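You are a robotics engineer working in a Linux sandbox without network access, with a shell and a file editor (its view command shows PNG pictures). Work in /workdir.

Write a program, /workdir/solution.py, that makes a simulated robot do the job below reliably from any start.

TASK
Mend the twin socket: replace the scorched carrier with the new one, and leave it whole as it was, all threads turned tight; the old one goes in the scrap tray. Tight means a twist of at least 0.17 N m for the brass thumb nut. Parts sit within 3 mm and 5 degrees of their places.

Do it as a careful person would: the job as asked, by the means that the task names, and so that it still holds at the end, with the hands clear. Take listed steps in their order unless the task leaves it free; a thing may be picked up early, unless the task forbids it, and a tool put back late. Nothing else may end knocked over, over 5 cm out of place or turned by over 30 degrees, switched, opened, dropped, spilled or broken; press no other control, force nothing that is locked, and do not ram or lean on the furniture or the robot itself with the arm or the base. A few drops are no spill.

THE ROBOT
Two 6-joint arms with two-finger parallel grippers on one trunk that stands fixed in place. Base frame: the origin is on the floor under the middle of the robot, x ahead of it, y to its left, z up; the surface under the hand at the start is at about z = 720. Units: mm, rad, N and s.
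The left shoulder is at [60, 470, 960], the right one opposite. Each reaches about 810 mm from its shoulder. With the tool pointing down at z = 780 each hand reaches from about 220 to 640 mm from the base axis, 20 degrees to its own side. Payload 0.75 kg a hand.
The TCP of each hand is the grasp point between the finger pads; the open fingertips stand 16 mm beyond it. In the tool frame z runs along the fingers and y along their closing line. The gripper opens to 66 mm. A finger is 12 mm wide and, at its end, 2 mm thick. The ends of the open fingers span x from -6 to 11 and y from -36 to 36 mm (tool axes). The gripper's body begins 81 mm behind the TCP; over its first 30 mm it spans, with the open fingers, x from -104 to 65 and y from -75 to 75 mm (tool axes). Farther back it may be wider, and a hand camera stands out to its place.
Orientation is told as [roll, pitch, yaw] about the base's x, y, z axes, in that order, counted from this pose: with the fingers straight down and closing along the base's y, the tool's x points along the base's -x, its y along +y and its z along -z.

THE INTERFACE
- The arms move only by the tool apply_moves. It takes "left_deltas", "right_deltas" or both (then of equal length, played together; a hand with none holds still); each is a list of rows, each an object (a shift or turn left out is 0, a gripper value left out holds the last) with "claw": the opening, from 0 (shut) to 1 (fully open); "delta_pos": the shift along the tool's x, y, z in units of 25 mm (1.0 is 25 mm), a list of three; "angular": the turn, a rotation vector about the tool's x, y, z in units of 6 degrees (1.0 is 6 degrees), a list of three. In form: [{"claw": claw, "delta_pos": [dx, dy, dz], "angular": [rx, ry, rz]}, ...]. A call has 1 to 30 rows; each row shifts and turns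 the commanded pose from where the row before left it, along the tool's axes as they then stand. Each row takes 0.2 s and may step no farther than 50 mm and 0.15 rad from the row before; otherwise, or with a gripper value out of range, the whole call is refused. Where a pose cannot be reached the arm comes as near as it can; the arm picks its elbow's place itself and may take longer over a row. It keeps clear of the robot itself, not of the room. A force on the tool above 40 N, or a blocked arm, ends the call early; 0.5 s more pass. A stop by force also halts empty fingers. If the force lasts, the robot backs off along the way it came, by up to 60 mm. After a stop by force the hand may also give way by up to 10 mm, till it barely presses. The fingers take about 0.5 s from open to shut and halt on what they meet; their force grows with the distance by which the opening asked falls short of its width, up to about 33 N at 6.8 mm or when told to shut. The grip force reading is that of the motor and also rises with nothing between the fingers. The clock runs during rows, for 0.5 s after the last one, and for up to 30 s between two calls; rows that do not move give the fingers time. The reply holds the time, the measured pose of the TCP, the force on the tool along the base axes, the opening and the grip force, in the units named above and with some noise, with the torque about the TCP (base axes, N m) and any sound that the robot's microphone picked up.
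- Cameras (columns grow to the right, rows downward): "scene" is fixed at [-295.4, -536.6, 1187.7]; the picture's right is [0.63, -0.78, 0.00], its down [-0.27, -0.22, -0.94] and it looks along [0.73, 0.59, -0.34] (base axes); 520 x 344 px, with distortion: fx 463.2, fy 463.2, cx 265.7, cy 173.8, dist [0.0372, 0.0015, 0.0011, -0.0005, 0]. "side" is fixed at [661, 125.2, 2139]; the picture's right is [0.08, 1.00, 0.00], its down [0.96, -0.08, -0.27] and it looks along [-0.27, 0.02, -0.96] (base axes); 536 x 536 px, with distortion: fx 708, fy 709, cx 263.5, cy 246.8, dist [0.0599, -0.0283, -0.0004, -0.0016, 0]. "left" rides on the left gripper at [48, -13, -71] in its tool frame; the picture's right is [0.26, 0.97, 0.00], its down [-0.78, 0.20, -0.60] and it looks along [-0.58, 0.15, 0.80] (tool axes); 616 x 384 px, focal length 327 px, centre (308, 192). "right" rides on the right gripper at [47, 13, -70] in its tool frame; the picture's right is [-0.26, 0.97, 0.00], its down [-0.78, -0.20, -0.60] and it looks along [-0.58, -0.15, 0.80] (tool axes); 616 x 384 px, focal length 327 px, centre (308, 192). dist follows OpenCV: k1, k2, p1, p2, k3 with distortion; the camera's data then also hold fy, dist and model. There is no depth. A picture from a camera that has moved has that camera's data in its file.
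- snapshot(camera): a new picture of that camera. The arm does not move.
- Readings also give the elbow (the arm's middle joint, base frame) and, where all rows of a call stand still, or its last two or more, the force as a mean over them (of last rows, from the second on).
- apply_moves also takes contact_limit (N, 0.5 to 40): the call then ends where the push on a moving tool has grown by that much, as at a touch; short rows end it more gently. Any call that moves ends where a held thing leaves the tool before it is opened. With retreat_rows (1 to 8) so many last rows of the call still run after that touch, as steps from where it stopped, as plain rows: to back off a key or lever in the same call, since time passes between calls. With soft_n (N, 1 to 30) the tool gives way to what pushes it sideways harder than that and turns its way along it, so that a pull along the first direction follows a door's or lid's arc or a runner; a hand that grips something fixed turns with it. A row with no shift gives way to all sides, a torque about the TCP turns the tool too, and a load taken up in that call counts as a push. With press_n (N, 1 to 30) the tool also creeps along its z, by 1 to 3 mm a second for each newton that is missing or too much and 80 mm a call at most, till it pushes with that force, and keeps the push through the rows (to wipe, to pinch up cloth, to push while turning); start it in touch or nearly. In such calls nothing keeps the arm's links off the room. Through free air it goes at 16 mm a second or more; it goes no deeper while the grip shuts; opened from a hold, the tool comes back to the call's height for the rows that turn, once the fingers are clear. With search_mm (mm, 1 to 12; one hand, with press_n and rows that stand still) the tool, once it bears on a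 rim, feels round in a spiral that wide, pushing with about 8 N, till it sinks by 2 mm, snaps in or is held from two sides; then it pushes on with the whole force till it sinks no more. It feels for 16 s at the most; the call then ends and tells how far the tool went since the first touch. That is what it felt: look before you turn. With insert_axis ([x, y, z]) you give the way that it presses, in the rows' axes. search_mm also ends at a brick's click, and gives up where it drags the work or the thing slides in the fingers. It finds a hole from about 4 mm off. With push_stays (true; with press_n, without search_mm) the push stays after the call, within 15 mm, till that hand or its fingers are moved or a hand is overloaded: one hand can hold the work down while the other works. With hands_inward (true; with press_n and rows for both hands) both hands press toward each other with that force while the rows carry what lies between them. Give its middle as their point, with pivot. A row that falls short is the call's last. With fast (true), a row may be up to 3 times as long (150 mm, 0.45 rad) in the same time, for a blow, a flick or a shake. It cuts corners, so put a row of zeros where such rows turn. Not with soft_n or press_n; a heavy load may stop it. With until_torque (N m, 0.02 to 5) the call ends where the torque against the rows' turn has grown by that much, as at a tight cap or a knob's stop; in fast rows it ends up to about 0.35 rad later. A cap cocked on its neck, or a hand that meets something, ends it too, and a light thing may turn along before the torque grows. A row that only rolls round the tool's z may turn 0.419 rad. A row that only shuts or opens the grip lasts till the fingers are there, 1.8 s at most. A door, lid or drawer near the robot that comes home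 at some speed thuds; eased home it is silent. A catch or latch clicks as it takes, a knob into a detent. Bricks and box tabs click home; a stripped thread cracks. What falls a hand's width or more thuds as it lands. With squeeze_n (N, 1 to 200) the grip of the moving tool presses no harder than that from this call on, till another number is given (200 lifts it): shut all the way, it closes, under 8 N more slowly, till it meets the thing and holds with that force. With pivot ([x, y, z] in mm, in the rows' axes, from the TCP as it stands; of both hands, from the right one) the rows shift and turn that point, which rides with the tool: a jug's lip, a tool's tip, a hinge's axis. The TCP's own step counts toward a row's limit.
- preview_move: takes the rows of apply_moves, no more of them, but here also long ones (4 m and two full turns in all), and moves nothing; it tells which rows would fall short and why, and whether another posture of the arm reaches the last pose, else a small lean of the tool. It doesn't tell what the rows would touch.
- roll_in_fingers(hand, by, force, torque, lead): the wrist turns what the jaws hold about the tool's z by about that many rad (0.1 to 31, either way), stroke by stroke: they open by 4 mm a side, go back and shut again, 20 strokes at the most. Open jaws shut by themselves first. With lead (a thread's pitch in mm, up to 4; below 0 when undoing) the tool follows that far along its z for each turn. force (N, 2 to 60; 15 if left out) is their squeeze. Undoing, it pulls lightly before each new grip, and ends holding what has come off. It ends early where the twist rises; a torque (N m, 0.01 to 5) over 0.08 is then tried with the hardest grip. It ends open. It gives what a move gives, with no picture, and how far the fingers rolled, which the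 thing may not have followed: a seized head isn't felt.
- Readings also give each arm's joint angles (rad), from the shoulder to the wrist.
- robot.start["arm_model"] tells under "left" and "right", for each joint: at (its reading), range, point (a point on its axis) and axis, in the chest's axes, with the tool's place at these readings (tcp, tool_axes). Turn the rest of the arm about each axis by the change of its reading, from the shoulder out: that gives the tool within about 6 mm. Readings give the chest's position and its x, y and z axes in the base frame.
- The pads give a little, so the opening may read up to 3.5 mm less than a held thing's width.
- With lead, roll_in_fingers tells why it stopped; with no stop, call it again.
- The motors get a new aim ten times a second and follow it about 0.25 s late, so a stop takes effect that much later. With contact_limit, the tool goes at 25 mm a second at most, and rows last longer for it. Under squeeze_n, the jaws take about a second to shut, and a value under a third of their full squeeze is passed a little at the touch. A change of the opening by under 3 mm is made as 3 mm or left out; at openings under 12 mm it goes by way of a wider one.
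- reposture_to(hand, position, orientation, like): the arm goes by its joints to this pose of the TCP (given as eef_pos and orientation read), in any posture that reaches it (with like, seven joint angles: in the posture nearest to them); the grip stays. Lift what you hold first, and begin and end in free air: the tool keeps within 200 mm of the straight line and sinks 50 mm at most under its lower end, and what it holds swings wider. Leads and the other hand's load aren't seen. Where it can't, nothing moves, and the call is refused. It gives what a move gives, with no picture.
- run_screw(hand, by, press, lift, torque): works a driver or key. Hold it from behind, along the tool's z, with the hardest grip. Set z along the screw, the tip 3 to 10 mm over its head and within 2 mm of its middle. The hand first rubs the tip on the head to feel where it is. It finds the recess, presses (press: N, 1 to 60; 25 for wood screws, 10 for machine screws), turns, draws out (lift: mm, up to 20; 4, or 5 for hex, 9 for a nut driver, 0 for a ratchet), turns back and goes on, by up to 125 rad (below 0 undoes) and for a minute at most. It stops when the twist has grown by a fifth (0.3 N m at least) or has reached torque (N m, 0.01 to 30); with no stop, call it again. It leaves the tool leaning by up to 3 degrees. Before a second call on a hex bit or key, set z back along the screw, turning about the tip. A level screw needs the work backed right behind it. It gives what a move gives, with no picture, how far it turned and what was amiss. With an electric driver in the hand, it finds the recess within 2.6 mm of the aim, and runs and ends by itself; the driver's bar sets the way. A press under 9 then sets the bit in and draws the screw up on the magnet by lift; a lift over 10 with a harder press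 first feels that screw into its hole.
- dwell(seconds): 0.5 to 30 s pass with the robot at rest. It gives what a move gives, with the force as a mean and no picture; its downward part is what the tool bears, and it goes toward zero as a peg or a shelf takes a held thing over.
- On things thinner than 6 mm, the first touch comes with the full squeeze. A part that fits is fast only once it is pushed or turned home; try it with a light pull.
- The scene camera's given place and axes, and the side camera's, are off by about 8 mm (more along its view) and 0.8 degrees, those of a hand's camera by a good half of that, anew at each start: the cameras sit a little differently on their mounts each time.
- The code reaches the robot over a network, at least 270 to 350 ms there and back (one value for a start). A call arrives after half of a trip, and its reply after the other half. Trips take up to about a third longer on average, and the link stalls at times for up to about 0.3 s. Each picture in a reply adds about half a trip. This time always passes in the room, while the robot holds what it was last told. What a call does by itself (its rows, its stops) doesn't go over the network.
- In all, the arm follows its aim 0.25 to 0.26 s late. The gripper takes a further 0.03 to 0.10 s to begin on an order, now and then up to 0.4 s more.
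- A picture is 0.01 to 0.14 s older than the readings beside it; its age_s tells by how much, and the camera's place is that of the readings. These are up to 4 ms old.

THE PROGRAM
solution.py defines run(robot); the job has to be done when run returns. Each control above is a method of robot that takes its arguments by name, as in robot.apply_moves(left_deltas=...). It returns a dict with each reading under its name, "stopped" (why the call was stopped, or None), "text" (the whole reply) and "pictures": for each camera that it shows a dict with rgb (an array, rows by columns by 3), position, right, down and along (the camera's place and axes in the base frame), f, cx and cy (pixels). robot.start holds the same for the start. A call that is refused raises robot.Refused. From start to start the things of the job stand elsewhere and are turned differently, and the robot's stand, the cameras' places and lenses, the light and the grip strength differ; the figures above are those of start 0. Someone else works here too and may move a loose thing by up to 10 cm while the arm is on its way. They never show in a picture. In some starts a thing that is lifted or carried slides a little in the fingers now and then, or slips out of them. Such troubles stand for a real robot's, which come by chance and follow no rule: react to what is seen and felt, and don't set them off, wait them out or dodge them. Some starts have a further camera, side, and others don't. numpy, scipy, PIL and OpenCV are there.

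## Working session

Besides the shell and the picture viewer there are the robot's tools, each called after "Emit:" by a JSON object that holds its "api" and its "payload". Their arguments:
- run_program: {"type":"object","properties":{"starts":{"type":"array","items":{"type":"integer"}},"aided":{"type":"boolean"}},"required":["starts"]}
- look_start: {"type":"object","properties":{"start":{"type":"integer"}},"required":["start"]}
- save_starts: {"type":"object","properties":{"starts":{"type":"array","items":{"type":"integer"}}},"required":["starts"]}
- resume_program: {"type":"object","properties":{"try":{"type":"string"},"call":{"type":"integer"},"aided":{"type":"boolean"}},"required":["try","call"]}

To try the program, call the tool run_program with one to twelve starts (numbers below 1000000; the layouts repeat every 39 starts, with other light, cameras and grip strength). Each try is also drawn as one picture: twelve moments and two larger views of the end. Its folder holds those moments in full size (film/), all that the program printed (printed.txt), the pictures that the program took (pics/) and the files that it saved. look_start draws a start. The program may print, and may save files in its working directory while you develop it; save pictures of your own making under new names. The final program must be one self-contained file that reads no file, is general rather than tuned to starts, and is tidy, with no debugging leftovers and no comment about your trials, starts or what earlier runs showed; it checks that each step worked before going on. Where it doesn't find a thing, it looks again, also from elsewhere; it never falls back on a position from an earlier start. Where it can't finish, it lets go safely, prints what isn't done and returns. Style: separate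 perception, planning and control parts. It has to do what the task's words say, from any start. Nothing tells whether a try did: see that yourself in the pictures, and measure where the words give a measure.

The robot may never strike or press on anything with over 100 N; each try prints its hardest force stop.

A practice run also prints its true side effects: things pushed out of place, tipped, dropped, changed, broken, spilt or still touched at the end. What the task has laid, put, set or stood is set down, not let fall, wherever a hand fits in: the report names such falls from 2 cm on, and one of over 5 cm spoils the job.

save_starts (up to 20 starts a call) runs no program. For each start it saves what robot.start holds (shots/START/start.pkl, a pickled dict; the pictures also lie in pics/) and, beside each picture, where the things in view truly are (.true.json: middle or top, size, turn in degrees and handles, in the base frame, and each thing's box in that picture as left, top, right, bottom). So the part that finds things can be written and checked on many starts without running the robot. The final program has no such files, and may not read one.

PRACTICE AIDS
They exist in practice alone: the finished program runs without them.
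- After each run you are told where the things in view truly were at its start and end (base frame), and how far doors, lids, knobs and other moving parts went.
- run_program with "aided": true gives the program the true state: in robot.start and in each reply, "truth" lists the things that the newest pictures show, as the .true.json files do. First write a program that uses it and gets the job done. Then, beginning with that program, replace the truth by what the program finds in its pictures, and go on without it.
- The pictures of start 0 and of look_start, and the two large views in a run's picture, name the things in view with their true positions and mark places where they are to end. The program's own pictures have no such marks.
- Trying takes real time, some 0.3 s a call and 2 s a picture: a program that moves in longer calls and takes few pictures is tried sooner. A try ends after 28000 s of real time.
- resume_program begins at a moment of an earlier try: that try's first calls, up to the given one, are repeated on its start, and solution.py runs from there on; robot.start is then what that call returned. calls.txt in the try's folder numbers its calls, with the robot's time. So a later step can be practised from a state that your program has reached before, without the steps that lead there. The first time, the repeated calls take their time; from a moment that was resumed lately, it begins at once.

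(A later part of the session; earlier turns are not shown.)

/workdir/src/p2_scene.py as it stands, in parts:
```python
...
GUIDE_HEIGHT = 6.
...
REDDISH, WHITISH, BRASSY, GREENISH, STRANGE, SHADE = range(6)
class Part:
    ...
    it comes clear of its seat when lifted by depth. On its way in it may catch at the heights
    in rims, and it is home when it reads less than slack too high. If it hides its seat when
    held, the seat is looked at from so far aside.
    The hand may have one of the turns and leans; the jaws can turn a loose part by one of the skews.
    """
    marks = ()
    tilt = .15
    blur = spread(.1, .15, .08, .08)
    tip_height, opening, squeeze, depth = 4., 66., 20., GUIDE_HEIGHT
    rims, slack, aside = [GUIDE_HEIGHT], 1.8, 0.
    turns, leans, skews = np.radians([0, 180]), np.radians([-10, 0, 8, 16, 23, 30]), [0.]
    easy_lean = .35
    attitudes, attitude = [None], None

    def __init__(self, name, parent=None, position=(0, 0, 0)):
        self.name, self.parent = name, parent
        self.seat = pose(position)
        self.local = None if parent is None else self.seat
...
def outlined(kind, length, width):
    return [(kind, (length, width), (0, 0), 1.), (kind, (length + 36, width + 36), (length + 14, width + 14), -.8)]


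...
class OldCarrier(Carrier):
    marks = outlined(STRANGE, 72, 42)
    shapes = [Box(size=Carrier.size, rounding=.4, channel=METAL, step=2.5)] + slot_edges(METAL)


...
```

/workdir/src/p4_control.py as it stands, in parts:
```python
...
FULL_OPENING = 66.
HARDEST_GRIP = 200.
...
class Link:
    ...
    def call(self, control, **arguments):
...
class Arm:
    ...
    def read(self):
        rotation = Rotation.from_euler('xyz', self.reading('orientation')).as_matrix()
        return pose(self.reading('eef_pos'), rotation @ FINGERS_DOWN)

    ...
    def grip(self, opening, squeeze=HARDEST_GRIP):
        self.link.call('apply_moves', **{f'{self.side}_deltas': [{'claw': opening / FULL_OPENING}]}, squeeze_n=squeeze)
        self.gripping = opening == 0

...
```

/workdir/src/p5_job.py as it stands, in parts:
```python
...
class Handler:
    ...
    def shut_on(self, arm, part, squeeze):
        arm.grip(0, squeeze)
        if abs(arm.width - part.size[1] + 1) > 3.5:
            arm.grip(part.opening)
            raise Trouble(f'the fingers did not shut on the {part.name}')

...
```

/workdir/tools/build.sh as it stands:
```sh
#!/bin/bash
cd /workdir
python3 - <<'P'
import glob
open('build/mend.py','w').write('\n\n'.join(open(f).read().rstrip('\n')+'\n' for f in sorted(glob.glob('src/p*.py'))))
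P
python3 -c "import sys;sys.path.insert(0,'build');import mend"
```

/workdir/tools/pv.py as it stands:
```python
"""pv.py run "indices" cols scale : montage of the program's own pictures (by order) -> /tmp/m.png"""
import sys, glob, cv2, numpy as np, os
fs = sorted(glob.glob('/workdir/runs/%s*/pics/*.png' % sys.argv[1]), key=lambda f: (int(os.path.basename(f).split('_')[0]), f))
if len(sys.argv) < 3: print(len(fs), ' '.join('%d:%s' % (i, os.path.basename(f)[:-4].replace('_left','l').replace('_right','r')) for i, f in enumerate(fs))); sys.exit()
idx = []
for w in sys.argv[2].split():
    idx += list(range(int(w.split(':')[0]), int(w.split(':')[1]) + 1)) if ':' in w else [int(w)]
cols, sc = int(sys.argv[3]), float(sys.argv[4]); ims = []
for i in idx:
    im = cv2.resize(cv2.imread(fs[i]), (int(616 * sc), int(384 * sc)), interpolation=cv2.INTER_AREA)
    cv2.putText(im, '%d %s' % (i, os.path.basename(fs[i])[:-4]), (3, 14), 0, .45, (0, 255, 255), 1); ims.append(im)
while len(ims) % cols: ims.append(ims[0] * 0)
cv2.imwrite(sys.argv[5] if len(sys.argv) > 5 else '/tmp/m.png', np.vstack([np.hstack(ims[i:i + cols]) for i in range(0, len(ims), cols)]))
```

```bash
cd /workdir && python3 tools/pv.py 052_start250 "37:42 45 46 47" 3 0.8 /tmp/m.png; sed -n 1,200p runs/052_start250/calls.txt | sed -n '1,3p' | cut -c1-200; grep -n "" runs/052_start250/calls.txt | sed -n '300,345p' | cut -c1-130
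```

```text
1 1.5 s reposture_to
2 5.2 s apply_moves
3 6.2 s reposture_to
300:300 559.9 s apply_moves
301:301 561.6 s apply_moves
302:302 564.0 s apply_moves
303:303 565.8 s apply_moves
304:304 566.9 s reposture_to
305:305 568.3 s apply_moves
306:306 570.4 s apply_moves
307:307 573.1 s apply_moves
308:308 573.4 s snapshot
309:309 583.8 s apply_moves
310:310 585.8 s apply_moves
311:311 587.0 s apply_moves
312:312 587.4 s snapshot
313:313 589.4 s reposture_to
314:314 591.2 s apply_moves
315:315 597.5 s apply_moves
316:316 597.8 s snapshot
317:317 607.9 s apply_moves
318:318 610.2 s apply_moves
319:319 611.2 s apply_moves
320:320 611.5 s snapshot
321:321 613.4 s reposture_to
322:322 615.5 s apply_moves
323:323 621.5 s apply_moves
324:324 621.9 s snapshot
325:325 633.7 s apply_moves
326:326 635.7 s apply_moves
327:327 637.0 s apply_moves
328:328 637.3 s snapshot
329:329 641.2 s apply_moves
330:330 642.2 s reposture_to
331:331 644.3 s apply_moves
332:332 645.9 s apply_moves
333:333 647.8 s apply_moves
334:334 653.2 s apply_moves
335:335 655.7 s apply_moves
336:336 657.1 s apply_moves
337:337 657.5 s snapshot
338:338 659.6 s reposture_to
339:339 661.4 s apply_moves
340:340 667.5 s apply_moves
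341:341 667.8 s snapshot
342:342 674.3 s apply_moves
343:343 675.4 s reposture_to
344:344 677.6 s apply_moves
345:345 678.9 s apply_moves
```

View /tmp/m.png

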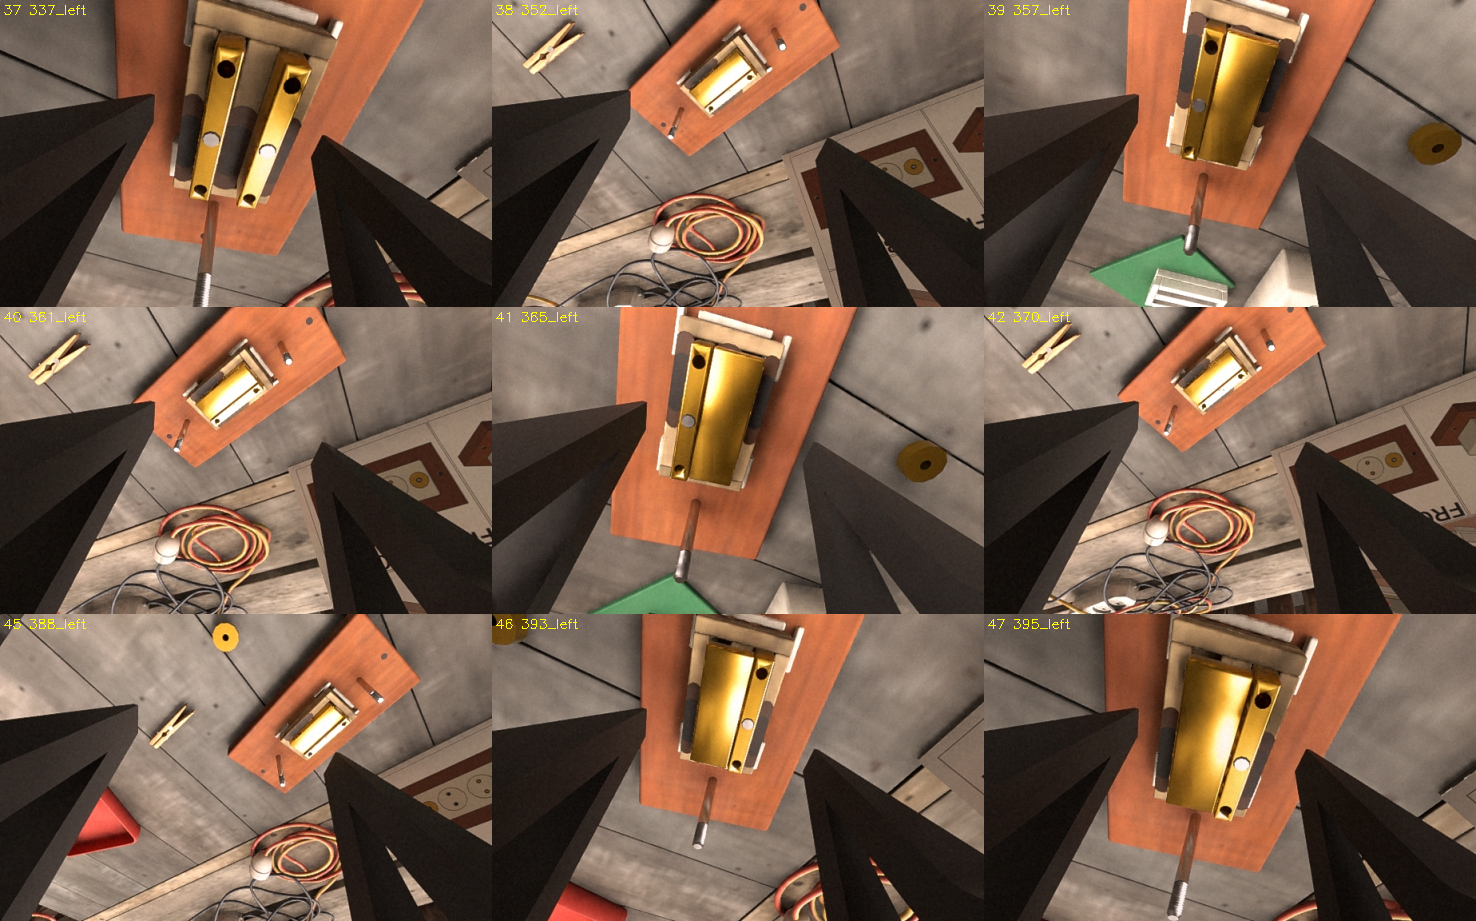

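```bash
cd /workdir && cat src/p3_planning.py
```

```text
# ======================================================================================
# Planning
# ======================================================================================

LONGEST_REACH, NUT_REACH = 594., 582.
OUT_OF_REACH = 1e3

# The robot keeps these balls on its hands (centre and radius) off the edge of its stand (x and z).
HAND_BALLS = np.array([(8, 39, -44, 32), (8, -39, -44, 32), (0, 42, -88, 43), (0, -42, -88, 43),
                       (-86, 0, -113, 36), (48, 0, -84, 24)])
STAND_EDGE = np.array([170., 829.])

# Points on the gripper's body and on its camera.
HAND_BODY = np.array(list(itertools.product((-104, -62, -20, 22, 65), (-75, -38, 0, 38, 75), (-81,)))
                     + [(48, 0, -52), (70, 0, -66)])


def rolled(T, angle):
    """The tool pose T after the last joint has turned on by the angle."""
    return T @ level((0, 0, 0), -angle)


def at_height(T, height):
    return shifted(T, UP * (height - T[2, 3]))


class Kinematics:
    """The six moving joints of an arm, in terms of the poses that the robot reads."""
    JOINTS = [0, 1, 3, 4, 5, 6]

    def __init__(self, start, side):
        model, chest = start['arm_model'][side], pose(start['chest position'], nearest_turn(np.array(start['chest axes']).T))
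        self.zero = np.array(model['at'])[self.JOINTS]
        self.points = apply(chest, model['point'])[self.JOINTS]
        self.axes = unit(np.array(model['axis']) @ chest[:3, :3].T)[self.JOINTS]
        self.tool = chest @ pose(model['tcp'], nearest_turn(np.array(model['tool_axes']).T))
        self.shoulder, elbow, wrist = self.points[[1, 2, 4]]
        self.length, self.hand_length = norm(elbow - self.shoulder) + norm(wrist - elbow), norm(self.tool[:3, 3] - wrist)

    def forward(self, joints):
        """The tool's pose, and how it follows each joint."""
        T, points, axes = np.eye(4), [], []
        for point, axis, angle in zip(self.points, self.axes, joints - self.zero):
            points.append(apply(T, point))
            axes.append(T[:3, :3] @ axis)
            R = turn(axis * angle)
            T = T @ pose(point - R @ point, R)
        T = T @ self.tool
        return T, np.c_[np.cross(axes, T[:3, 3] - points), axes].T

    def solve(self, T, joints):
        """The joint angles for the pose T that are next to the given ones."""
        weights = np.repeat([1., 200.], 3)
        for _ in range(50):
            reached, J = self.forward(joints)
            miss, J = gap(reached, T) * weights, J * weights[:, None]
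            if np.abs(miss).max() < 1e-3:
                break
            step = np.linalg.solve(J.T @ J + np.eye(6), J.T @ miss)
            joints = joints + step / max(1, np.abs(step).max() / .3)
        return joints

    def wrist(self, T):
        """The way from the shoulder to the wrist."""
        return T[..., :3, 3] - self.hand_length * T[..., :3, 2] - self.shoulder

    def reach(self, joints):
        """How far out the wrist is."""
        return norm(self.wrist(self.forward(joints)[0])[:2])

    def posture(self, T):
        """The wrist's distance from the shoulder, its bend and the hand's roll, for one pose or many."""
        wrist, fingers, closing = self.wrist(T), T[..., :3, 2], T[..., :3, 1]
        slope = np.arccos(np.minimum(norm(wrist) / self.length, 1)) - np.arcsin(unit(wrist)[..., 2])
        forearm = unit(wrist * [1, 1, 0]) * np.cos(slope)[..., None] - UP * np.sin(slope)[..., None]
        hinge = np.cross(forearm, fingers)
        bend = np.arctan2((hinge * unit(np.cross(UP, wrist))).sum(-1), (forearm * fingers).sum(-1))
        return norm(wrist), bend, np.arctan2((np.cross(closing, hinge) * fingers).sum(-1), (hinge * closing).sum(-1))

    def within_reach(self, T):
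        wrist = self.wrist(T)
        return shifted(T, -unit(wrist) * max(0, norm(wrist) - LONGEST_REACH - 5))

    def path(self, A, B, step):
        """Poses along the straight way from A to B that keep the hand's roll within its range."""
        first, last = self.posture(A)[2], self.posture(B)[2]
        way = gap(rolled(A, -first), rolled(B, -last))
        count = int(np.ceil(max(norm(way[:3]) / step, norm(way[3:]) / .09, abs(last - first) / .11, 1)))
        shares = np.arange(1, count + 1) / count
        if count > 1:
            shares = np.r_[.35 / count, shares[:-1], 1 - .3 / count, 1]
        return [self.within_reach(rolled(stepped(rolled(A, -first), way * share), first + (last - first) * share))
                for share in shares]


def grasps(part):
    """The tool's possible poses in the part's frame, and what their leans cost."""
    poses, costs = [], []
    for yaw, lean in itertools.product(part.turns, part.leans):
        R = turn(UP * yaw) @ FINGERS_DOWN @ turn(Y * lean)
        grasp = pose(-R[:, 2] * (FINGERTIP - 6), R)
        poses.append(shifted(grasp, UP * (part.tip_height - apply(grasp, FINGER_PIECES[0])[:, 2].min())))
        costs.append((lean / part.easy_lean) ** 2 * (1 if lean > 0 else 3))
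    return np.array(poses), np.array(costs)


def opening_for(part, grasp):
    """The fingers open no wider than they must, for the part may have close neighbours."""
    return min(part.opening, np.abs(grasp[:2, 1]) @ part.size[:2] + 14)


def touches(part):
    """The tool's poses in the part's frame with the shut fingertips on the middle of its top, and what their leans cost."""
    poses, costs = [], []
    for yaw, lean in itertools.product(np.radians(range(0, 360, 30)), np.radians([-45, -20, 0, 20, 35])):
        R = turn(UP * yaw) @ FINGERS_DOWN @ turn(Y * lean)
        tips = np.array(FINGER_PIECES[0]) @ R.T
        poses.append(pose(UP * part.size[2] - tips[tips[:, 2].argmin()], R))
        costs.append((lean / .35) ** 2)
    return np.array(poses), np.array(costs)


def tips_up(part, hold):
    """Whether a fallen part comes nearer to upright when a hand that has this hold on it leans over the other way."""
    return hold[2, 2] > -.87 and (part.attitude == 2 or (part.attitude == 1 and hold[0, 2] < 0))


def hold_on_table(part):
    """The tool's pose in the frame of the part that it holds, with no more lean than the table leaves room for."""
    holds = [pose(rotation=turn(Y * angle)) @ inverse(part.local) for angle in np.radians(sorted(range(-40, 41, 2), key=abs))]
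    return next((hold for hold in holds if apply(hold, HAND_BODY)[:, 2].min() > 8), holds[0])


def hand_points(opening):
    finger = np.vstack(FINGER_PIECES + [[(12, 13, -10), (-11, 13, -10)]]) + Y * opening / 2
    return np.vstack([HAND_BODY, finger, finger * [1, -1, 1]])


class Planner:
    """Chooses arms, grasps, places to put things down, and heights to travel at.

    An option is a cost, an arm and a grasp. clutter and unsure tell where the table is taken and where it may
    end; relief is the height that the body of a hand must keep above, and hazard tells how deep in tall things a cell lies.
    """

    def __init__(self, scene, arms):
        self.scene, self.arms = scene, arms
        self.clutter, self.unsure, self.relief, self.hazard = np.zeros((4, *TableMap.POINTS.shape[:2]), np.float32)
        self.distance = {arm: norm(TableMap.POINTS - arm.kinematics.shoulder[:2]) for arm in arms}
        self.range = np.minimum(*self.distance.values()) < 660

    def map_table(self, views):
        """Notes what is bare table: the seen, plain stretch between the things of the job. What stands beyond may be tall."""
        table, standing = TableMap(views, TABLE + 3), self.scene.standing()
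        corners = np.vstack([part.corners(part.T)[:, :2] for part in standing])
        front, x = corners[:, 0].min(), TableMap.POINTS[..., 0]
        front = min(front - 15, table.near_edge(front, corners[:, 1]) + 20)
        hull = cv2.convexHull(np.stack(TableMap.cells(np.r_[corners, corners * [0, 1] + [front, 0]])[::-1], -1))
        beyond = TableMap.distances(cv2.fillConvexPoly(np.zeros(x.shape, np.uint8), hull, 1))
        strange = (cv2.blur(table.kinds[..., STRANGE], (3, 3)) > .5) & (x > front)
        dark = table.kinds[..., SHADE] < .6 * np.median(table.kinds[beyond == 0, SHADE])
        strange |= (TableMap.distances(strange) < 15) & dark
        foreign = strange & (beyond > 15) & (TableMap.distances(table.kinds[..., GREENISH] > .5) > 9)
        foreign &= ~np.any([TableMap.covered(part, part.T, 45) for part in standing], axis=0)
        tall = np.maximum.accumulate(cv2.blur(np.float32(foreign), (9, 9)) > .3, axis=0)
        self.hazard = np.maximum(50 - TableMap.distances(tall) + TableMap.distances(~tall), 0)
        self.clutter = np.float32(strange | (self.hazard > 18) | (x < max(front, STAND_EDGE[0] + 30)))
        self.unsure = np.float32(.3 * ~table.seen + np.minimum(beyond / 90, 2))
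        self.relief = TABLE + 20 * (TableMap.distances(strange) < 20) + 300 * (self.hazard > 0)
        self.range &= ~tall

    def avoid(self, part, T):
        self.clutter[TableMap.covered(part, T, 5)] = 1

    def strain(self, arm, tools, part, apart=(), opening=None):
        """What it costs to have the tool at each of these poses, working on the part among the others."""
        read = arm.eye.as_read(tools)
        distance, bend, roll = arm.kinematics.posture(read)
        points, balls = (local @ np.swapaxes(T[..., :3, :3], -1, -2) + T[..., None, :3, 3]
                         for local, T in ((hand_points(opening or part.opening), tools), (HAND_BALLS[:, :3], read)))
        room = np.minimum((norm(np.maximum(balls[..., ::2] - STAND_EDGE, 0)) - HAND_BALLS[:, 3]).min(-1),
                          (points[..., ::2] - STAND_EDGE).max(-1).min(-1) - 2)
        excesses = (distance - 520) / 30, (.7 - bend) / .2, (15 - room) / 4
        cost = sum(np.maximum(excess, 0) ** 2 for excess in excesses) + .05 * roll ** 2
        barred = (distance > LONGEST_REACH - 5) | (bend < .15) | (bend > 2.1) | (np.abs(roll) > 2.8) | (room < 0)
        if self.scene.block not in apart:
            body = points[..., :len(HAND_BODY), :]
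            cells = TableMap.cells(body)
            cost = cost + ((body[..., 2] < self.relief[cells]) * (30 + self.hazard[cells])).max(-1)
        for other in self.scene.standing():
            if other not in apart:
                local = np.abs(apply(inverse(other.T), points))
                cost = cost + 30 * (local < [other.size[0] / 2 + 8, other.size[1] / 2 + 8, other.height + 8]).all(-1).any(-1)
        return cost + OUT_OF_REACH * barred

    def options(self, part, onto=None, goals=()):
        """The options for holding a part, each with its cost for setting the part at the best of the goals."""
        poses, costs = grasps(part)
        options = []
        for arm in self.arms:
            strain = 0
            if onto is not None:
                strain = self.strain(arm, np.array(goals)[:, None] @ poses, part, [part.root, onto.root]).min(0)
            options += [(cost, arm, grasp) for cost, grasp in zip(costs + strain, poses)]
        return sorted(options, key=lambda option: option[0])

    def grasp(self, part, options=None):
        """The best of the options when the cost of taking the part from where it is now is added."""
        priced = []
        for (cost, arm, grasp), skew in itertools.product(options or self.options(part), part.skews if part.loose else [0.]):
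            grasp = level((0, 0, 0), skew) @ grasp
            cost += 10 * abs(skew) + 5 * sum(np.allclose(grasp, failed) for failed in part.failed_grasps)
            priced.append((cost + self.strain(arm, part.T @ grasp, part, [part.root], opening_for(part, grasp)), arm, grasp))
        return min(priced, key=lambda option: option[0])

    def drag(self, part):
        """For a part that no hand can grip where it lies: a cost, an arm, a touch on the part, and the way to drag it."""
        (poses, costs), holds, choices = touches(part), grasps(part)[0], []
        for yaw, length in itertools.product(np.radians(range(0, 360, 30)), (40, 70, 100)):
            shift = turn(UP * yaw) @ X * length
            goal = shifted(part.T, shift)
            later = min(100, *(self.strain(arm, goal @ holds, part, [part]).min() for arm in self.arms))
            crowding = 100 * self.taken(part)[TableMap.covered(part, goal, 8) & ~TableMap.covered(part, part.T, 8)].mean()
            for arm in self.arms:
                strain = costs + sum(self.strain(arm, T @ poses, part, [part]) for T in (part.T, goal))
                choices.append((strain.min() + later + crowding + length / 10, arm, poses[strain.argmin()], shift))
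        return min(choices, key=lambda choice: choice[0])

    def seat(self, arm, part, onto, seats):
        """Of equal seats for a held part, the one that suits the arm best, with the camera facing what it goes onto."""
        tools = onto.T @ np.array(seats) @ inverse(part.local)
        facing_away = np.maximum(((onto.T[:2, 3] - tools[:, :2, 3]) * tools[:, :2, 0]).sum(1), 0)
        return seats[(self.strain(arm, tools, part, [onto.root]) + facing_away / 30).argmin()]

    def taken(self, part):
        """How much each cell of the table is barred to a part; beside a carrier, room is rather left for the fingers."""
        taken = self.clutter.copy()
        for other in self.scene.standing():
            if other is not part:
                taken[TableMap.covered(other, other.T, 12)] = 1
                taken[TableMap.covered(other, other.T, [0, 30]) & (taken == 0)] = .1 * isinstance(other, Carrier)
        return taken

    def free_places(self, part, preference):
        """The places on the table that suit a part best, and their costs; preference is an added cost for each cell."""
        taken, places, costs = self.taken(part), [], []
        for turned in np.radians(np.arange(-180, 180, 30)):
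            yaw, cost = yaw_of(part.T) + turned, preference + .1 * turned ** 2
            for grid, margin, weight in ((taken, 7, 1500), (taken, 18, 60), (taken, 40, 15), (self.unsure, 12, 50)):
                size = np.array(part.size[:2]) + 2 * margin + [0, 8]
                stamp = TableMap.stamp(size, yaw, norm(size) / 2)
                cost = cost + weight * cv2.filter2D(grid, -1, stamp / stamp.sum(), borderType=cv2.BORDER_REPLICATE)
            cost, points = cost[::4, ::4].ravel(), TableMap.POINTS[::4, ::4].reshape(-1, 2)
            for cell in np.argsort(cost)[:400]:
                places.append(level(np.r_[points[cell], TABLE], yaw))
                costs.append(cost[cell])
        return np.array(places), np.array(costs)

    def parking(self, arm, part, onward=(), worth=OUT_OF_REACH):
        """A free place for a held part. It may cost so much more if one of the onward options can take the part from there.

        Without any, the stretch that both arms reach is rather kept free for what has to change hands.
        """
        def stretch(arm):
            return np.maximum((self.distance[arm] - 580) / 25, 0) ** 2

        onward = [option for option in onward if option[0] < min(onward[0][0] + 15, OUT_OF_REACH)]
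        preference = stretch(arm) + norm(TableMap.POINTS - part.T[:2, 3]) / 250 + ((TableMap.POINTS[..., 0] - 340) / 70) ** 2
        if onward:
            preference += np.min([stretch(taker) for taker in {option[1] for option in onward}], axis=0).clip(0, worth)
        else:
            shared = 620 + part.size[0] / 2 - np.maximum(*self.distance.values())
            preference += np.clip(shared / 10, 0, 3 + part.size[0] / 20)
        places, costs = self.free_places(part, preference)
        strain = self.strain(arm, places @ hold_on_table(part), part)
        if strain.min() >= OUT_OF_REACH:
            raise DeadEnd(f'there is no place to put the {part.name} down')
        places, costs = places[strain < OUT_OF_REACH], (costs + strain)[strain < OUT_OF_REACH]
        if onward:
            later = np.min([cost + self.strain(taker, places @ grasp, part) for cost, taker, grasp in onward], axis=0)
            costs += (later - onward[0][0]).clip(0, worth)
        return places[costs.argmin()]

    def travel_height(self, arm, goal):
        """The tool's lowest height that takes the hand and its load over all on the way."""
        way = np.array([arm.T] + [arm.eye.true(T) for T in arm.kinematics.path(arm.read, arm.eye.as_read(goal), 20.)])
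        radius, below, load = 55., FINGERTIP + 12, arm.held
        if load is not None:
            radius = max(radius, norm(np.array(load.size[:2])) / 2 + 15)
            below = max(-(way[:, 2, :3] @ load.corners(load.local).T).min(), FINGERTIP)
        body = 15 - (way[:, 2, :3] @ HAND_BODY.T).min()
        height = TABLE + 15 + max(below, body)
        for other in self.scene.standing():
            outside = np.abs(apply(inverse(other.T), way[:, :3, 3])[:, :2]) - np.array(other.size[:2]) / 2
            for within, depth in ((radius, below), (170, body)):
                if norm(np.maximum(outside, 0)).min() < within:
                    height = max(height, other.T[2, 3] + other.height + depth)
        return height + 10

    def nut_arm(self, nut, shift=np.zeros(3)):
        """The arm that is nearest to a nut's stud, and its wrist's distance when it works there."""
        tool = shifted(self.scene.block.T @ nut.seat @ pose(UP * 45, FINGERS_DOWN), shift)
        return min(((arm, norm(arm.kinematics.wrist(arm.eye.as_read(tool)))) for arm in self.arms), key=lambda pair: pair[1])

    def socket_cost(self, shift):
        """What it costs to work on the socket once it has been slid by so much."""
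        scene = self.scene
        short = max(self.nut_arm(nut, shift)[1] for nut in scene.nuts) - (NUT_REACH - 10)
        worst = max(self.options(part, scene.block, [shifted(part.T, shift)])[0][0]
                    for part in [scene.cover, scene.old] + scene.bars if part.root is scene.block)
        return 10 * max(short, 0) + 5 * worst

    def socket_shift(self):
        """The slide, if any is called for, that best brings all of the socket within reach."""
        block = self.scene.block
        if self.socket_cost(np.zeros(3)) < 100:
            return np.zeros(3)
        taken = self.clutter + self.unsure >= 1
        for other in self.scene.standing():
            taken |= TableMap.covered(other, other.T, 10)
        taken &= ~TableMap.covered(block, block.T, 22)

        def cost(shift):
            crowding = taken[TableMap.covered(block, shifted(block.T, shift), 5)].sum()
            return norm(shift) + self.socket_cost(shift) + .3 * crowding
        shifts = (turn(UP * yaw) @ X * length for yaw in np.radians(range(0, 360, 20)) for length in range(10, 130, 8))
        return min(shifts, key=cost)

    def beside(self, arm, tool, across):
        """The better of the two poses that lie so far to either side of a tool pose."""
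        return min((shifted(tool, side * across) for side in (-1, 1)),
                   key=lambda T: self.strain(arm, T, arm.held) + .01 * norm(arm.kinematics.wrist(T)))

    def clearest(self, arm, view, part, tool):
        """Of the poses round a tool pose, the one from which the camera best sees both sides of a corner past the load."""
        load, steps = moved(arm.held.shapes, arm.eye.mount @ arm.held.local), range(-120, 121, 40)

        def cost(T):
            normals = Outline(view, part.shapes, arm.eye.mount @ inverse(T) @ part.T, load, margin=20).normal
            return self.strain(arm, T, arm.held) + norm(gap(tool, T)) / 20 - np.linalg.eigvalsh(normals.T @ normals)[0]
        return min((shifted(tool, shift) for shift in itertools.product(steps, steps, (0, 60, 120))), key=cost)

    def close_viewpoint(self, part):
        """An arm, and a tool pose from which its camera sees a part on the table closely and from the side."""
        choices = []
        for arm, yaw in itertools.product(self.arms, (*part.turns, np.pi / 2, -np.pi / 2)):
            goal = on_table(part.T) @ level((0, 0, 0), yaw) @ pose((-35, 0, part.T[2, 3] - TABLE + 65), FINGERS_DOWN)
            choices.append((self.strain(arm, goal, part) + 8 * (yaw not in part.turns), arm, goal))
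        cost, arm, goal = min(choices, key=lambda choice: choice[0])
        return arm, goal if cost < 30 else self.viewpoint(arm, part.T[:3, 3], 880)

    @staticmethod
    def viewpoint(arm, point, height):
        """A tool pose at that height from which the camera looks at the point."""
        way = (point - arm.kinematics.shoulder) * [1, 1, 0]
        position = arm.kinematics.shoulder * [1, 1, 0] + unit(way) * np.clip(norm(way) - 45, 170, 500) + UP * height
        return level(position, np.arctan2(way[1], way[0])) @ pose(rotation=FINGERS_DOWN)
```

```bash
cd /workdir && cat src/p4_control.py; cat tools/mk.sh; ls dev
```

```text
# ======================================================================================
# Control
# ======================================================================================

FULL_OPENING = 66.
HARDEST_GRIP = 200.
JOINT_JERK = np.array([.8, 1.2, 1., 2.5, 2.5, 2.5]) * 1e-3


class Link:
    """The robot and its latest readings."""

    def __init__(self, robot):
        self.robot, self.readings = robot, robot.start

    def call(self, control, **arguments):
        try:
            reply = getattr(self.robot, control)(**arguments)
        except self.robot.Refused as refusal:
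            raise Trouble(f'a call was refused: {refusal}')
        if 'time_s' in reply:
            self.readings = reply
        return reply


class JointLag:
    """How far each joint's command must lead it to move it back (first row) or forth (second row).

    Friction holds a joint still between the two. The shoulder's lag grows with the arm's reach.
    """
    BASE = np.array([[-1.8, -2, -13, -3, -3, -2.5], [1.8, 7, .5, 3, 3, 2.5]]) * 1e-3
    PER_MM = np.array([[0, -88, 0, 0, 0, 0], [0, -24, 0, 0, 0, 0]]) * 1e-6
    GAIN = np.array([.1, .4, .3, .05, .15, 0])

    def __init__(self):
        self.learned = np.zeros((2, 6))

    def band(self, reach):
        """The middle and the half width of the band."""
        back, forth = self.BASE + self.PER_MM * reach + self.learned
        return (back + forth) / 2, np.maximum((forth - back) / 2, .0015)

    def learn(self, reach, ways, moved, lag):
        """Only a joint that has come some way shows its lag."""
        middle, half = self.band(reach)
        surplus = np.clip(lag - middle - ways * half, -.012, .012)
        self.learned += np.array([ways < 0, ways > 0]) * (moved * ways > .012) * self.GAIN * surplus


class Arm:
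    """Moves one arm. Goals are true poses; the eye turns them into the poses that the robot reads."""

    def __init__(self, link, side):
        self.link, self.side = link, side
        self.kinematics, self.lag = Kinematics(link.readings, side), JointLag()
        self.eye = Eye(link.readings['pictures'][side], self.read, self.width)
        self.command, self.staleness = self.read, np.inf
        self.held, self.gripping = None, False

    def reading(self, name):
        return self.link.readings[f'{self.side}_{name}']

    @property
    def read(self):
        rotation = Rotation.from_euler('xyz', self.reading('orientation')).as_matrix()
        return pose(self.reading('eef_pos'), rotation @ FINGERS_DOWN)

    @property
    def T(self):
        return self.eye.true(self.read)

    @property
    def width(self):
        return self.reading('gripper_width')

    @property
    def twist(self):
        """The torque against a clockwise turn of the hand."""
        return self.reading('moment')[2]

    @property
    def joints(self):
        return self.kinematics.solve(self.read, np.array(self.reading('joint angles'))[Kinematics.JOINTS])

    @property
    def at_ease(self):
        """The command that holds the hand where it is, without pushing."""
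        joints = self.joints
        return self.kinematics.forward(joints + self.lag.band(self.kinematics.reach(joints))[0])[0]

    def look(self):
        return self.eye.view(self.link.call('snapshot', camera=self.side)['pictures'][self.side], self.width)

    def grip(self, opening, squeeze=HARDEST_GRIP):
        self.link.call('apply_moves', **{f'{self.side}_deltas': [{'claw': opening / FULL_OPENING}]}, squeeze_n=squeeze)
        self.gripping = opening == 0

    def renew_command(self, stale=0):
        """Commands outright the pose that the hand is in, for the sum of the steps strays a little with each call."""
        if self.staleness >= stale:
            command, self.staleness = self.at_ease, 0
            orientation = Rotation.from_matrix(command[:3, :3] @ FINGERS_DOWN).as_euler('xyz')
            try:
                self.link.call('reposture_to', hand=self.side, position=command[:3, 3].tolist(),
                               orientation=orientation.tolist(), like=self.reading('joint angles'))
                self.command = command
            except Trouble:
                self.send([command])

    def send(self, commands, **options):
        """Plays commanded poses; tells whether they were ended by a stop that the options ask for."""
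        rows = []
        for command in commands:
            step = offset(self.command, command)
            most = .41 if norm(step[:5]) < 1e-6 else .145
            count = int(np.ceil(max(norm(step[:3]) / 45, norm(step[3:]) / most, 1e-9)))
            for left in range(count, 0, -1):
                part = np.round(offset(self.command, command) / left, 9)
                rows.append({'delta_pos': (part[:3] / 25).tolist(), 'angular': (part[3:] / np.radians(6)).tolist()})
                self.command = nudged(self.command, part)
                self.staleness += norm(part[:3]) / 50
        for first in range(0, len(rows), 30):
            self.staleness += 1
            stopped = self.link.call('apply_moves', **{f'{self.side}_deltas': rows[first:first + 30]}, **options)['stopped']
            if stopped:
                self.command = self.read
                self.renew_command()
                if not options:
                    raise Trouble(stopped)
                return True
        return False

    def drive(self, commands):
        """Plays commanded joint angles."""
        self.send([self.kinematics.forward(joints)[0] for joints in commands])

    def follow(self, postures, free=True):
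        """Goes through joint postures, leading each joint by its lag; free is whether the hand touches nothing."""
        before = self.joints
        ways, last, commands = np.zeros(6), before.copy(), []
        for joints in postures:
            moves = np.abs(joints - last) > .002
            ways[moves], last[moves] = np.sign(joints - last)[moves], joints[moves]
            middle, half = self.lag.band(self.kinematics.reach(joints))
            commands.append(joints + middle + half * ways)
        self.drive(commands + commands[-1:])
        if free:
            after = self.joints
            self.lag.learn(self.kinematics.reach(after), ways, after - before, commands[-1] - after)

    def line(self, goal, step=25., free=True, push=0.):
        """Goes straight to the goal; to bear on something, it aims lower all the way by the push."""
        self.renew_command(stale=9)
        postures = [self.joints]
        for T in self.kinematics.path(self.read, self.eye.as_read(goal), step):
            postures.append(self.kinematics.solve(shifted(T, -UP * push), postures[-1]))
        self.follow(postures[1:], free)

    def settle(self, goal, across=.7, upward=1.5, tilt=.02, yaw=.012, tries=5):
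        """Works off what is left of the way to the goal, moving as few joints as will do."""
        weights, extra = 1 / np.array([across, across, upward, tilt, tilt, yaw]), np.zeros((2, 6))
        for _ in range(tries):
            self.renew_command(stale=4)
            miss, joints = gap(self.read, self.eye.as_read(goal)) * weights, self.joints
            if max(norm(miss[:2]), np.abs(miss[2:]).max()) < 1:
                return
            J, options = self.kinematics.forward(joints)[1] * weights[:, None], []
            for use in list(itertools.product((0, 1), repeat=6))[1:]:
                step = np.linalg.lstsq(J * use, miss, rcond=1e-9)[0] * use
                options.append((np.sum((J @ step - miss) ** 2) + np.sum((J * use * JOINT_JERK) ** 2), step))
            step = min(options, key=lambda option: option[0])[1]
            step *= min(1, .03 / np.abs(step).max())
            middle, half = self.lag.band(self.kinematics.reach(joints))
            sides = np.array([step < 0, step > 0])
            resting = joints + step + middle
            self.drive([resting + np.sign(step) * half + (extra * sides).sum(0)] * 3 + [resting])
            extra += sides * .6 * np.clip(joints + step - self.joints, -.004, .004)

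    def goto(self, goal, **tolerances):
        if norm(gap(self.T, goal) * [1, 1, 1, 100, 100, 100]) > 4:
            self.line(goal, 12.)
        self.settle(goal, **tolerances)

    def swung(self, T, by):
        """The joint angles after the shoulder alone has lifted the hand from the pose T."""
        joints = self.kinematics.solve(self.eye.as_read(T), self.joints)
        return joints + np.eye(6)[1] * by / self.kinematics.forward(joints)[1][2, 1]

    def poised(self, goal, height):
        """The pose from which a dip of that height ends at the goal."""
        return self.eye.true(self.kinematics.forward(self.swung(goal, height))[0])

    def dip(self, by):
        """Goes down by the shoulder alone, on an arc that no other joint's lag disturbs."""
        self.follow([self.swung(self.T, -way) for way in np.arange(1, 5) * by / 4], free=False)

    def stir(self, centre, inner, outer, push=4.):
        """Bears lightly on what holds the hand up and moves it round the centre in a widening spiral."""
        joints = self.swung(at_height(centre, self.T[2, 3]), -push)
        middle, half = self.lag.band(self.kinematics.reach(joints))
        pushing, levers = joints + middle + half * [0, 1, .6, 0, 0, 0], norm(self.kinematics.forward(joints)[1][:2].T)
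        commands = []
        for row, radius in enumerate(np.linspace(inner, outer, 20)):
            angle = row * 2 * np.pi / 6.5
            sideways, outward = (radius / levers[[0, 4]] + half[[0, 4]]) * [np.cos(angle), np.sin(angle)]
            commands.append(pushing + [sideways, 0, 0, 0, outward, sideways + .018 * np.sin(1.6 * angle)])
        self.drive(commands + [pushing])

    def rise(self, by, step=8., free=True):
        goal = shifted(self.T, UP * by)
        self.line(goal, step, free)
        if goal[2, 3] - self.T[2, 3] > 4:
            self.line(goal, step)

    def travel(self, goal, height):
        """Goes to the goal, crossing over at that height or more."""
        if height > self.T[2, 3] + 3:
            self.rise(height - self.T[2, 3], 20.)
        self.line(at_height(goal, max(goal[2, 3], height)), 30.)
        if height > goal[2, 3] + 3:
            self.line(goal, 15.)

    def lower(self, goal, beyond, step=4.):
        """Goes down to a little beyond the goal unless something holds the hand up; returns its height over the goal."""
        aim = left = self.T[2, 3] - goal[2, 3]
        while aim > -beyond:
            aim = max(aim - step, -beyond)
            self.line(shifted(goal, UP * aim), 3., free=False)
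            before, left = left, self.T[2, 3] - goal[2, 3]
            if left - aim > 2.5 and before - left < step / 2:
                break
        return left

    def roll(self, to, step=.4, **options):
        """Turns the last joint alone."""
        angle = to - self.kinematics.posture(self.command)[2]
        count = max(1, int(np.ceil(abs(angle) / step)))
        return self.send([rolled(self.command, angle * (index + 1) / count) for index in range(count)], **options)

#!/bin/bash
# mk.sh [body]  : builds, freezes a version, writes the dev wrapper as solution.py
cd /workdir; tools/build.sh || exit 1
v=build/mend_$(date +%d%H%M%S).py; cp build/mend.py $v
body=${1:-"M.run(robot)"}
cat > solution.py <<P
import sys; sys.path.insert(0, '/workdir/dev')
from hooks import *
M = load('/workdir/$v'); install(M)
def run(robot):
    $body
    flush(); print('calls', S.n, 'pics', S.pic, 'real %.0f cpu %.0f' % (time.time() - S.t0, time.process_time()))
P
__pycache__
arm0.py
ctl.py
exp1.py
exp2.py
exp3.py
exp4.py
exp5.py
hooks.py
kin.py
models.py
vis.py
```

```bash
cd /workdir && grep -l "scorched carrier has slipped" runs/0[34]*/printed.txt runs/05*/printed.txt | tr '\n' ' '; echo; sed -n 283,300p runs/052_start250/calls.txt | tr '\n' ';'
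```

```text
runs/034_start125/printed.txt runs/048_start225/printed.txt runs/048_start231/printed.txt runs/050_start235/printed.txt runs/052_start250/printed.txt runs/052_start256/printed.txt 
283 532.1 s apply_moves;284 535.0 s apply_moves;285 535.3 s snapshot;286 537.8 s apply_moves;287 540.9 s apply_moves;288 541.9 s reposture_to;289 543.8 s apply_moves;290 544.8 s apply_moves;291 545.1 s snapshot;292 547.8 s apply_moves;293 548.1 s snapshot;294 550.9 s apply_moves;295 551.9 s reposture_to;296 553.9 s apply_moves;297 556.0 s apply_moves;298 557.2 s apply_moves;299 558.3 s reposture_to;300 559.9 s apply_moves;
```

```bash
cd /workdir && cat > solution.py <<'E'
def run(robot):
    s = robot.start
    print('start', s.get('stopped'), s['left_gripper_width'], s['left_gripper_force'], s['left_eef_pos'])
    robot.snapshot(camera='left')
    for _ in range(2):
        r = robot.dwell(seconds=.5)
        print(r['left_gripper_width'], r['left_gripper_force'], r['left_eef_pos'])
    robot.snapshot(camera='left')
    r = robot.apply_moves(left_deltas=[{'claw': 1.}])
    robot.snapshot(camera='left')
E
```

```text
(no output)
```

Emit:
{"api": "resume_program", "payload": {"try": "052_start250", "call": 303}}

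```text
start 250: the program ran to its end; ended at 572 s after 6 calls; force stops 0; side effects: none; picture: runs/053_start250/film.png
truly, at the start (base frame, mm): socket block middle [474.0, 111.0, 757.0], turned -76.0 degrees; new carrier middle [384.0, 333.0, 734.0], turned -173.0 degrees; socket cover middle [474.0, 111.0, 760.0], turned -76.0 degrees; brass thumb nut middle [459.0, 169.0, 786.0], turned -76.0 degrees; brass thumb nut middle [488.0, 53.0, 786.0], turned -76.0 degrees; scrap tray top [389.0, -244.0, 724.0], turned -110.0 degrees; clothes peg middle [360.0, -20.0, 725.0], turned -85.0 degrees; scrap tray middle [389.0, -244.0, 734.0], turned -110.0 degrees; spares board middle [410.0, 338.0, 723.0], turned -120.0 degrees; cream plug of the power strip middle [635.0, -85.0, 743.0], turned -139.0 degrees
truly, at the end (base frame, mm): socket block middle [452.0, 122.0, 757.0], turned -76.0 degrees; new carrier middle [384.0, 333.0, 734.0], turned -173.0 degrees; socket cover middle [291.0, 302.0, 740.0], turned -78.0 degrees; contact bar middle [449.0, 121.0, 761.0], turned -76.0 degrees; contact bar middle [463.0, 125.0, 758.0], turned -76.0 degrees; brass thumb nut middle [313.0, 181.0, 726.0], turned -73.0 degrees; brass thumb nut middle [325.0, 97.0, 726.0], turned 130.0 degrees; scorched carrier middle [453.0, 122.0, 748.0], turned -76.0 degrees; scrap tray top [389.0, -244.0, 724.0], turned -110.0 degrees; clothes peg middle [360.0, -20.0, 725.0], turned -85.0 degrees; spares board middle [410.0, 338.0, 723.0], turned -120.0 degrees; cream plug of the power strip middle [635.0, -85.0, 743.0], turned -139.0 degrees; leaflet middle [673.0, 347.0, 853.0], turned -89.0 degrees; scrap tray middle [389.0, -244.0, 734.0], turned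 -110.0 degrees
start stopped in row 3 (left hand): the held thing left the tool; the commanded pose is now the measured one 17.5 13.2 [451.3, 124.3, 779.2]
4.1 1.1 [454.5, 123.9, 785.4]
0.0 26.2 [454.9, 124.3, 785.3]
```

```bash
cd /workdir && python3 tools/pv.py 053_start250; python3 tools/pv.py 053_start250 "0:2" 3 0.7 /tmp/m.png; ls runs/053_start250/pics
```

```text
3 0:349l 1:352l 2:354l
349_left.json
349_left.png
352_left.json
352_left.png
354_left.json
354_left.png
```

View /tmp/m.png

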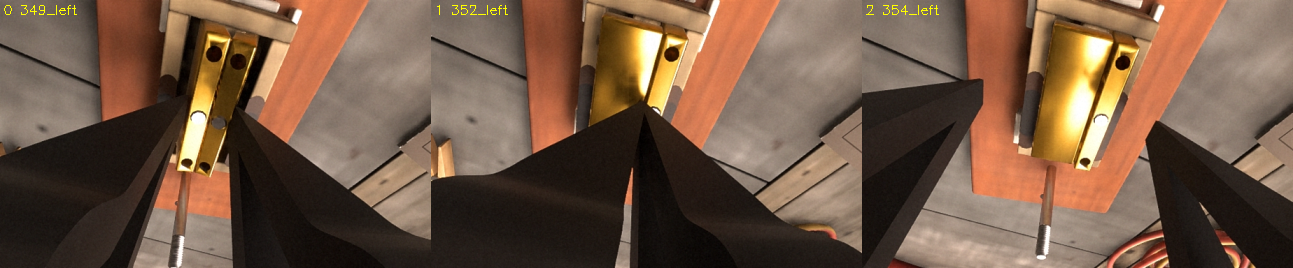

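```bash
cd /workdir && cat tools/ed.py | head -20; python3 - <<'E'
exec(open('tools/ed.py').read())
import re
def rep(f, a, b):
    s = open(f).read(); assert s.count(a) == 1, (f, a, s.count(a)); open(f, 'w').write(s.replace(a, b))
rep('src/p2_scene.py', "    tip_height, opening, squeeze, depth = 4., 66., 20., GUIDE_HEIGHT\n",
    "    tip_height, opening, closing, squeeze, depth = 4., 66., 0., 20., GUIDE_HEIGHT\n")
rep('src/p2_scene.py', "    marks = outlined(STRANGE, 72, 42)\n",
    "    marks = outlined(STRANGE, 72, 42)\n    closing = 34.  # should it slip, the jaws then stay clear of the bars in it\n")
rep('src/p4_control.py', """    def grip(self, opening, squeeze=HARDEST_GRIP):
        self.link.call('apply_moves', **{f'{self.side}_deltas': [{'claw': opening / FULL_OPENING}]}, squeeze_n=squeeze)
        self.gripping = opening == 0
""", """    def grip(self, opening, squeeze=None):
        \"\"\"Sets the jaws' opening; a squeeze is given when they are to hold something.\"\"\"
        rows = [{'claw': opening / FULL_OPENING}]
        self.link.call('apply_moves', **{f'{self.side}_deltas': rows}, squeeze_n=squeeze or HARDEST_GRIP)
        self.gripping = squeeze is not None
""")
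rep('src/p5_job.py', "        arm.grip(0, squeeze)\n", "        arm.grip(part.closing, squeeze)\n")
E
grep -n "\.grip(" src/*.py; grep -n "def grip\|'grip'\|grip" dev/hooks.py | head; cat > solution.py <<'E'
import numpy as np
from scipy.spatial.transform import Rotation
def show(n, r): print(n, r.get('stopped'), r['time_s'], r['left_gripper_width'], r['left_gripper_force'], r['left_eef_pos'])
def run(robot):
    s = robot.start; show('start', s)
    r = robot.apply_moves(left_deltas=[{'claw': 34 / 66}], squeeze_n=20); show('grip', r)
    R = Rotation.from_euler('xyz', r['left_orientation']).as_matrix() @ np.diag([-1., 1, -1])
    up = (R.T @ [0, 0, 3 / 25]).tolist()
    for _ in range(3):
        r = robot.apply_moves(left_deltas=[{'delta_pos': up}] * 6); show('rise', r)
        robot.snapshot(camera='left')
        if r['stopped']: break
    for _ in range(2): show('dwell', robot.dwell(seconds=.5))
    robot.snapshot(camera='left')
E
```

```text
def sub(path, a, b):
    path=[p for p in __import__('glob').glob('/workdir/src/'+path+'*')][0] if not path.startswith('/') else path
    s=open(path).read(); assert s.count(a)==1,(path,a,s.count(a)); open(path,'w').write(s.replace(a,b))
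def put(path, start, end, text):
    """replaces from the line that begins with start up to (not including) the one that begins with end"""
    path=[p for p in __import__('glob').glob('/workdir/src/'+path+'*')][0] if not path.startswith('/') else path
    s=open(path).read(); assert s.count(start)==1,(start,s.count(start)); i=s.index(start)
    j=len(s) if end is None else s.index(end,i+len(start)); open(path,'w').write(s[:i]+text+s[j:])
src/p5_job.py:135:            arm.grip(FULL_OPENING)
src/p5_job.py:153:        arm.grip(opening_for(part, grasp))
src/p5_job.py:164:        arm.grip(part.closing, squeeze)
src/p5_job.py:166:            arm.grip(part.opening)
src/p5_job.py:196:        arm.grip(part.opening)
src/p5_job.py:198:        arm.grip(0, part.squeeze)
src/p5_job.py:205:        arm.grip(part.opening)
src/p5_job.py:222:        arm.grip(min(part.size[1] + 15, part.opening))
src/p5_job.py:446:            arm.grip(handle.opening)
src/p5_job.py:505:        arm.grip(nut.opening)
src/p5_job.py:526:        arm.grip(nut.opening)
src/p5_job.py:573:            arm.grip(min(arm.width + 12, FULL_OPENING))
92:            if callable(v) and not isinstance(v, staticmethod) and not n.startswith('_') and n not in ('steps', 'holder', 'observe', 'check_load', 'carry_out', 'go', 'grip_nut', 'shut_on', 'take', 'check_grip', 'stroke', 'pushing'): traced(cls, n)
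97:    traced(M.Arm, 'grip', lambda s, a, k, r, n: tr('grip', a[0], state(s)), False)
152:            vs.append([a for a in early.arms if a.side == side][0].eye.view(dict(rgb=rgb, f=focal, cx=308, cy=192, position=stated[:3, 3], right=stated[:3, 0], down=stated[:3, 1], along=stated[:3, 2]), r[side + '_gripper_width']))
172:            self.go(arm, place @ tilt @ M.inverse(part.local)); arm.grip(66); arm.rise(40); arm.grip(0); self.check_grip(arm)
179:    for arm in job.arms: arm.command, arm.staleness, arm.held, arm.gripping = arm.read, np.inf, None, False
```

Emit:
{"api": "resume_program", "payload": {"try": "052_start250", "call": 301}}

```text
start 250: the program ran to its end; ended at 574 s after 10 calls; force stops 0; side effects: socket carrier old is still touched; picture: runs/054_start250/film.png
truly, at the start (base frame, mm): socket block middle [474.0, 111.0, 757.0], turned -76.0 degrees; new carrier middle [384.0, 333.0, 734.0], turned -173.0 degrees; socket cover middle [474.0, 111.0, 760.0], turned -76.0 degrees; brass thumb nut middle [459.0, 169.0, 786.0], turned -76.0 degrees; brass thumb nut middle [488.0, 53.0, 786.0], turned -76.0 degrees; scrap tray top [389.0, -244.0, 724.0], turned -110.0 degrees; clothes peg middle [360.0, -20.0, 725.0], turned -85.0 degrees; scrap tray middle [389.0, -244.0, 734.0], turned -110.0 degrees; spares board middle [410.0, 338.0, 723.0], turned -120.0 degrees; cream plug of the power strip middle [635.0, -85.0, 743.0], turned -139.0 degrees
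truly, at the end (base frame, mm): socket block middle [448.0, 122.0, 757.0], turned -76.0 degrees; new carrier middle [384.0, 333.0, 734.0], turned -173.0 degrees; socket cover middle [291.0, 302.0, 740.0], turned -78.0 degrees; contact bar middle [439.0, 121.0, 789.0], turned -76.0 degrees; contact bar middle [457.0, 126.0, 788.0], turned -76.0 degrees; brass thumb nut middle [313.0, 181.0, 726.0], turned -73.0 degrees; brass thumb nut middle [325.0, 97.0, 726.0], turned 130.0 degrees; scorched carrier middle [447.0, 123.0, 779.0], turned -76.0 degrees; scrap tray top [389.0, -244.0, 724.0], turned -110.0 degrees; clothes peg middle [360.0, -20.0, 725.0], turned -85.0 degrees; spares board middle [410.0, 338.0, 723.0], turned -120.0 degrees; cream plug of the power strip middle [635.0, -85.0, 743.0], turned -139.0 degrees; leaflet middle [673.0, 347.0, 853.0], turned -89.0 degrees; scrap tray middle [389.0, -244.0, 734.0], turned -110.0 degrees
start None 561.6 41.5 19.4 [450.5, 125.3, 763.0]
grip None 562.6 41.5 19.7 [450.5, 125.3, 763.0]
rise None 564.6 41.5 18.9 [448.1, 127.3, 767.0]
rise None 567.2 41.3 19.0 [446.6, 128.6, 782.4]
rise None 569.7 41.3 18.7 [447.0, 128.0, 800.6]
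dwell None 571.5 41.3 18.7 [447.7, 127.7, 801.9]
dwell None 572.9 41.3 19.2 [447.7, 127.5, 802.7]
```

```bash
cd /workdir && tools/mk.sh && cat solution.py | tail -4; awk 'length > 125' build/mend.py | wc -l
```

```text
M = load('/workdir/build/mend_03015120.py'); install(M)
def run(robot):
    M.run(robot)
    flush(); print('calls', S.n, 'pics', S.pic, 'real %.0f cpu %.0f' % (time.time() - S.t0, time.process_time()))
3
```

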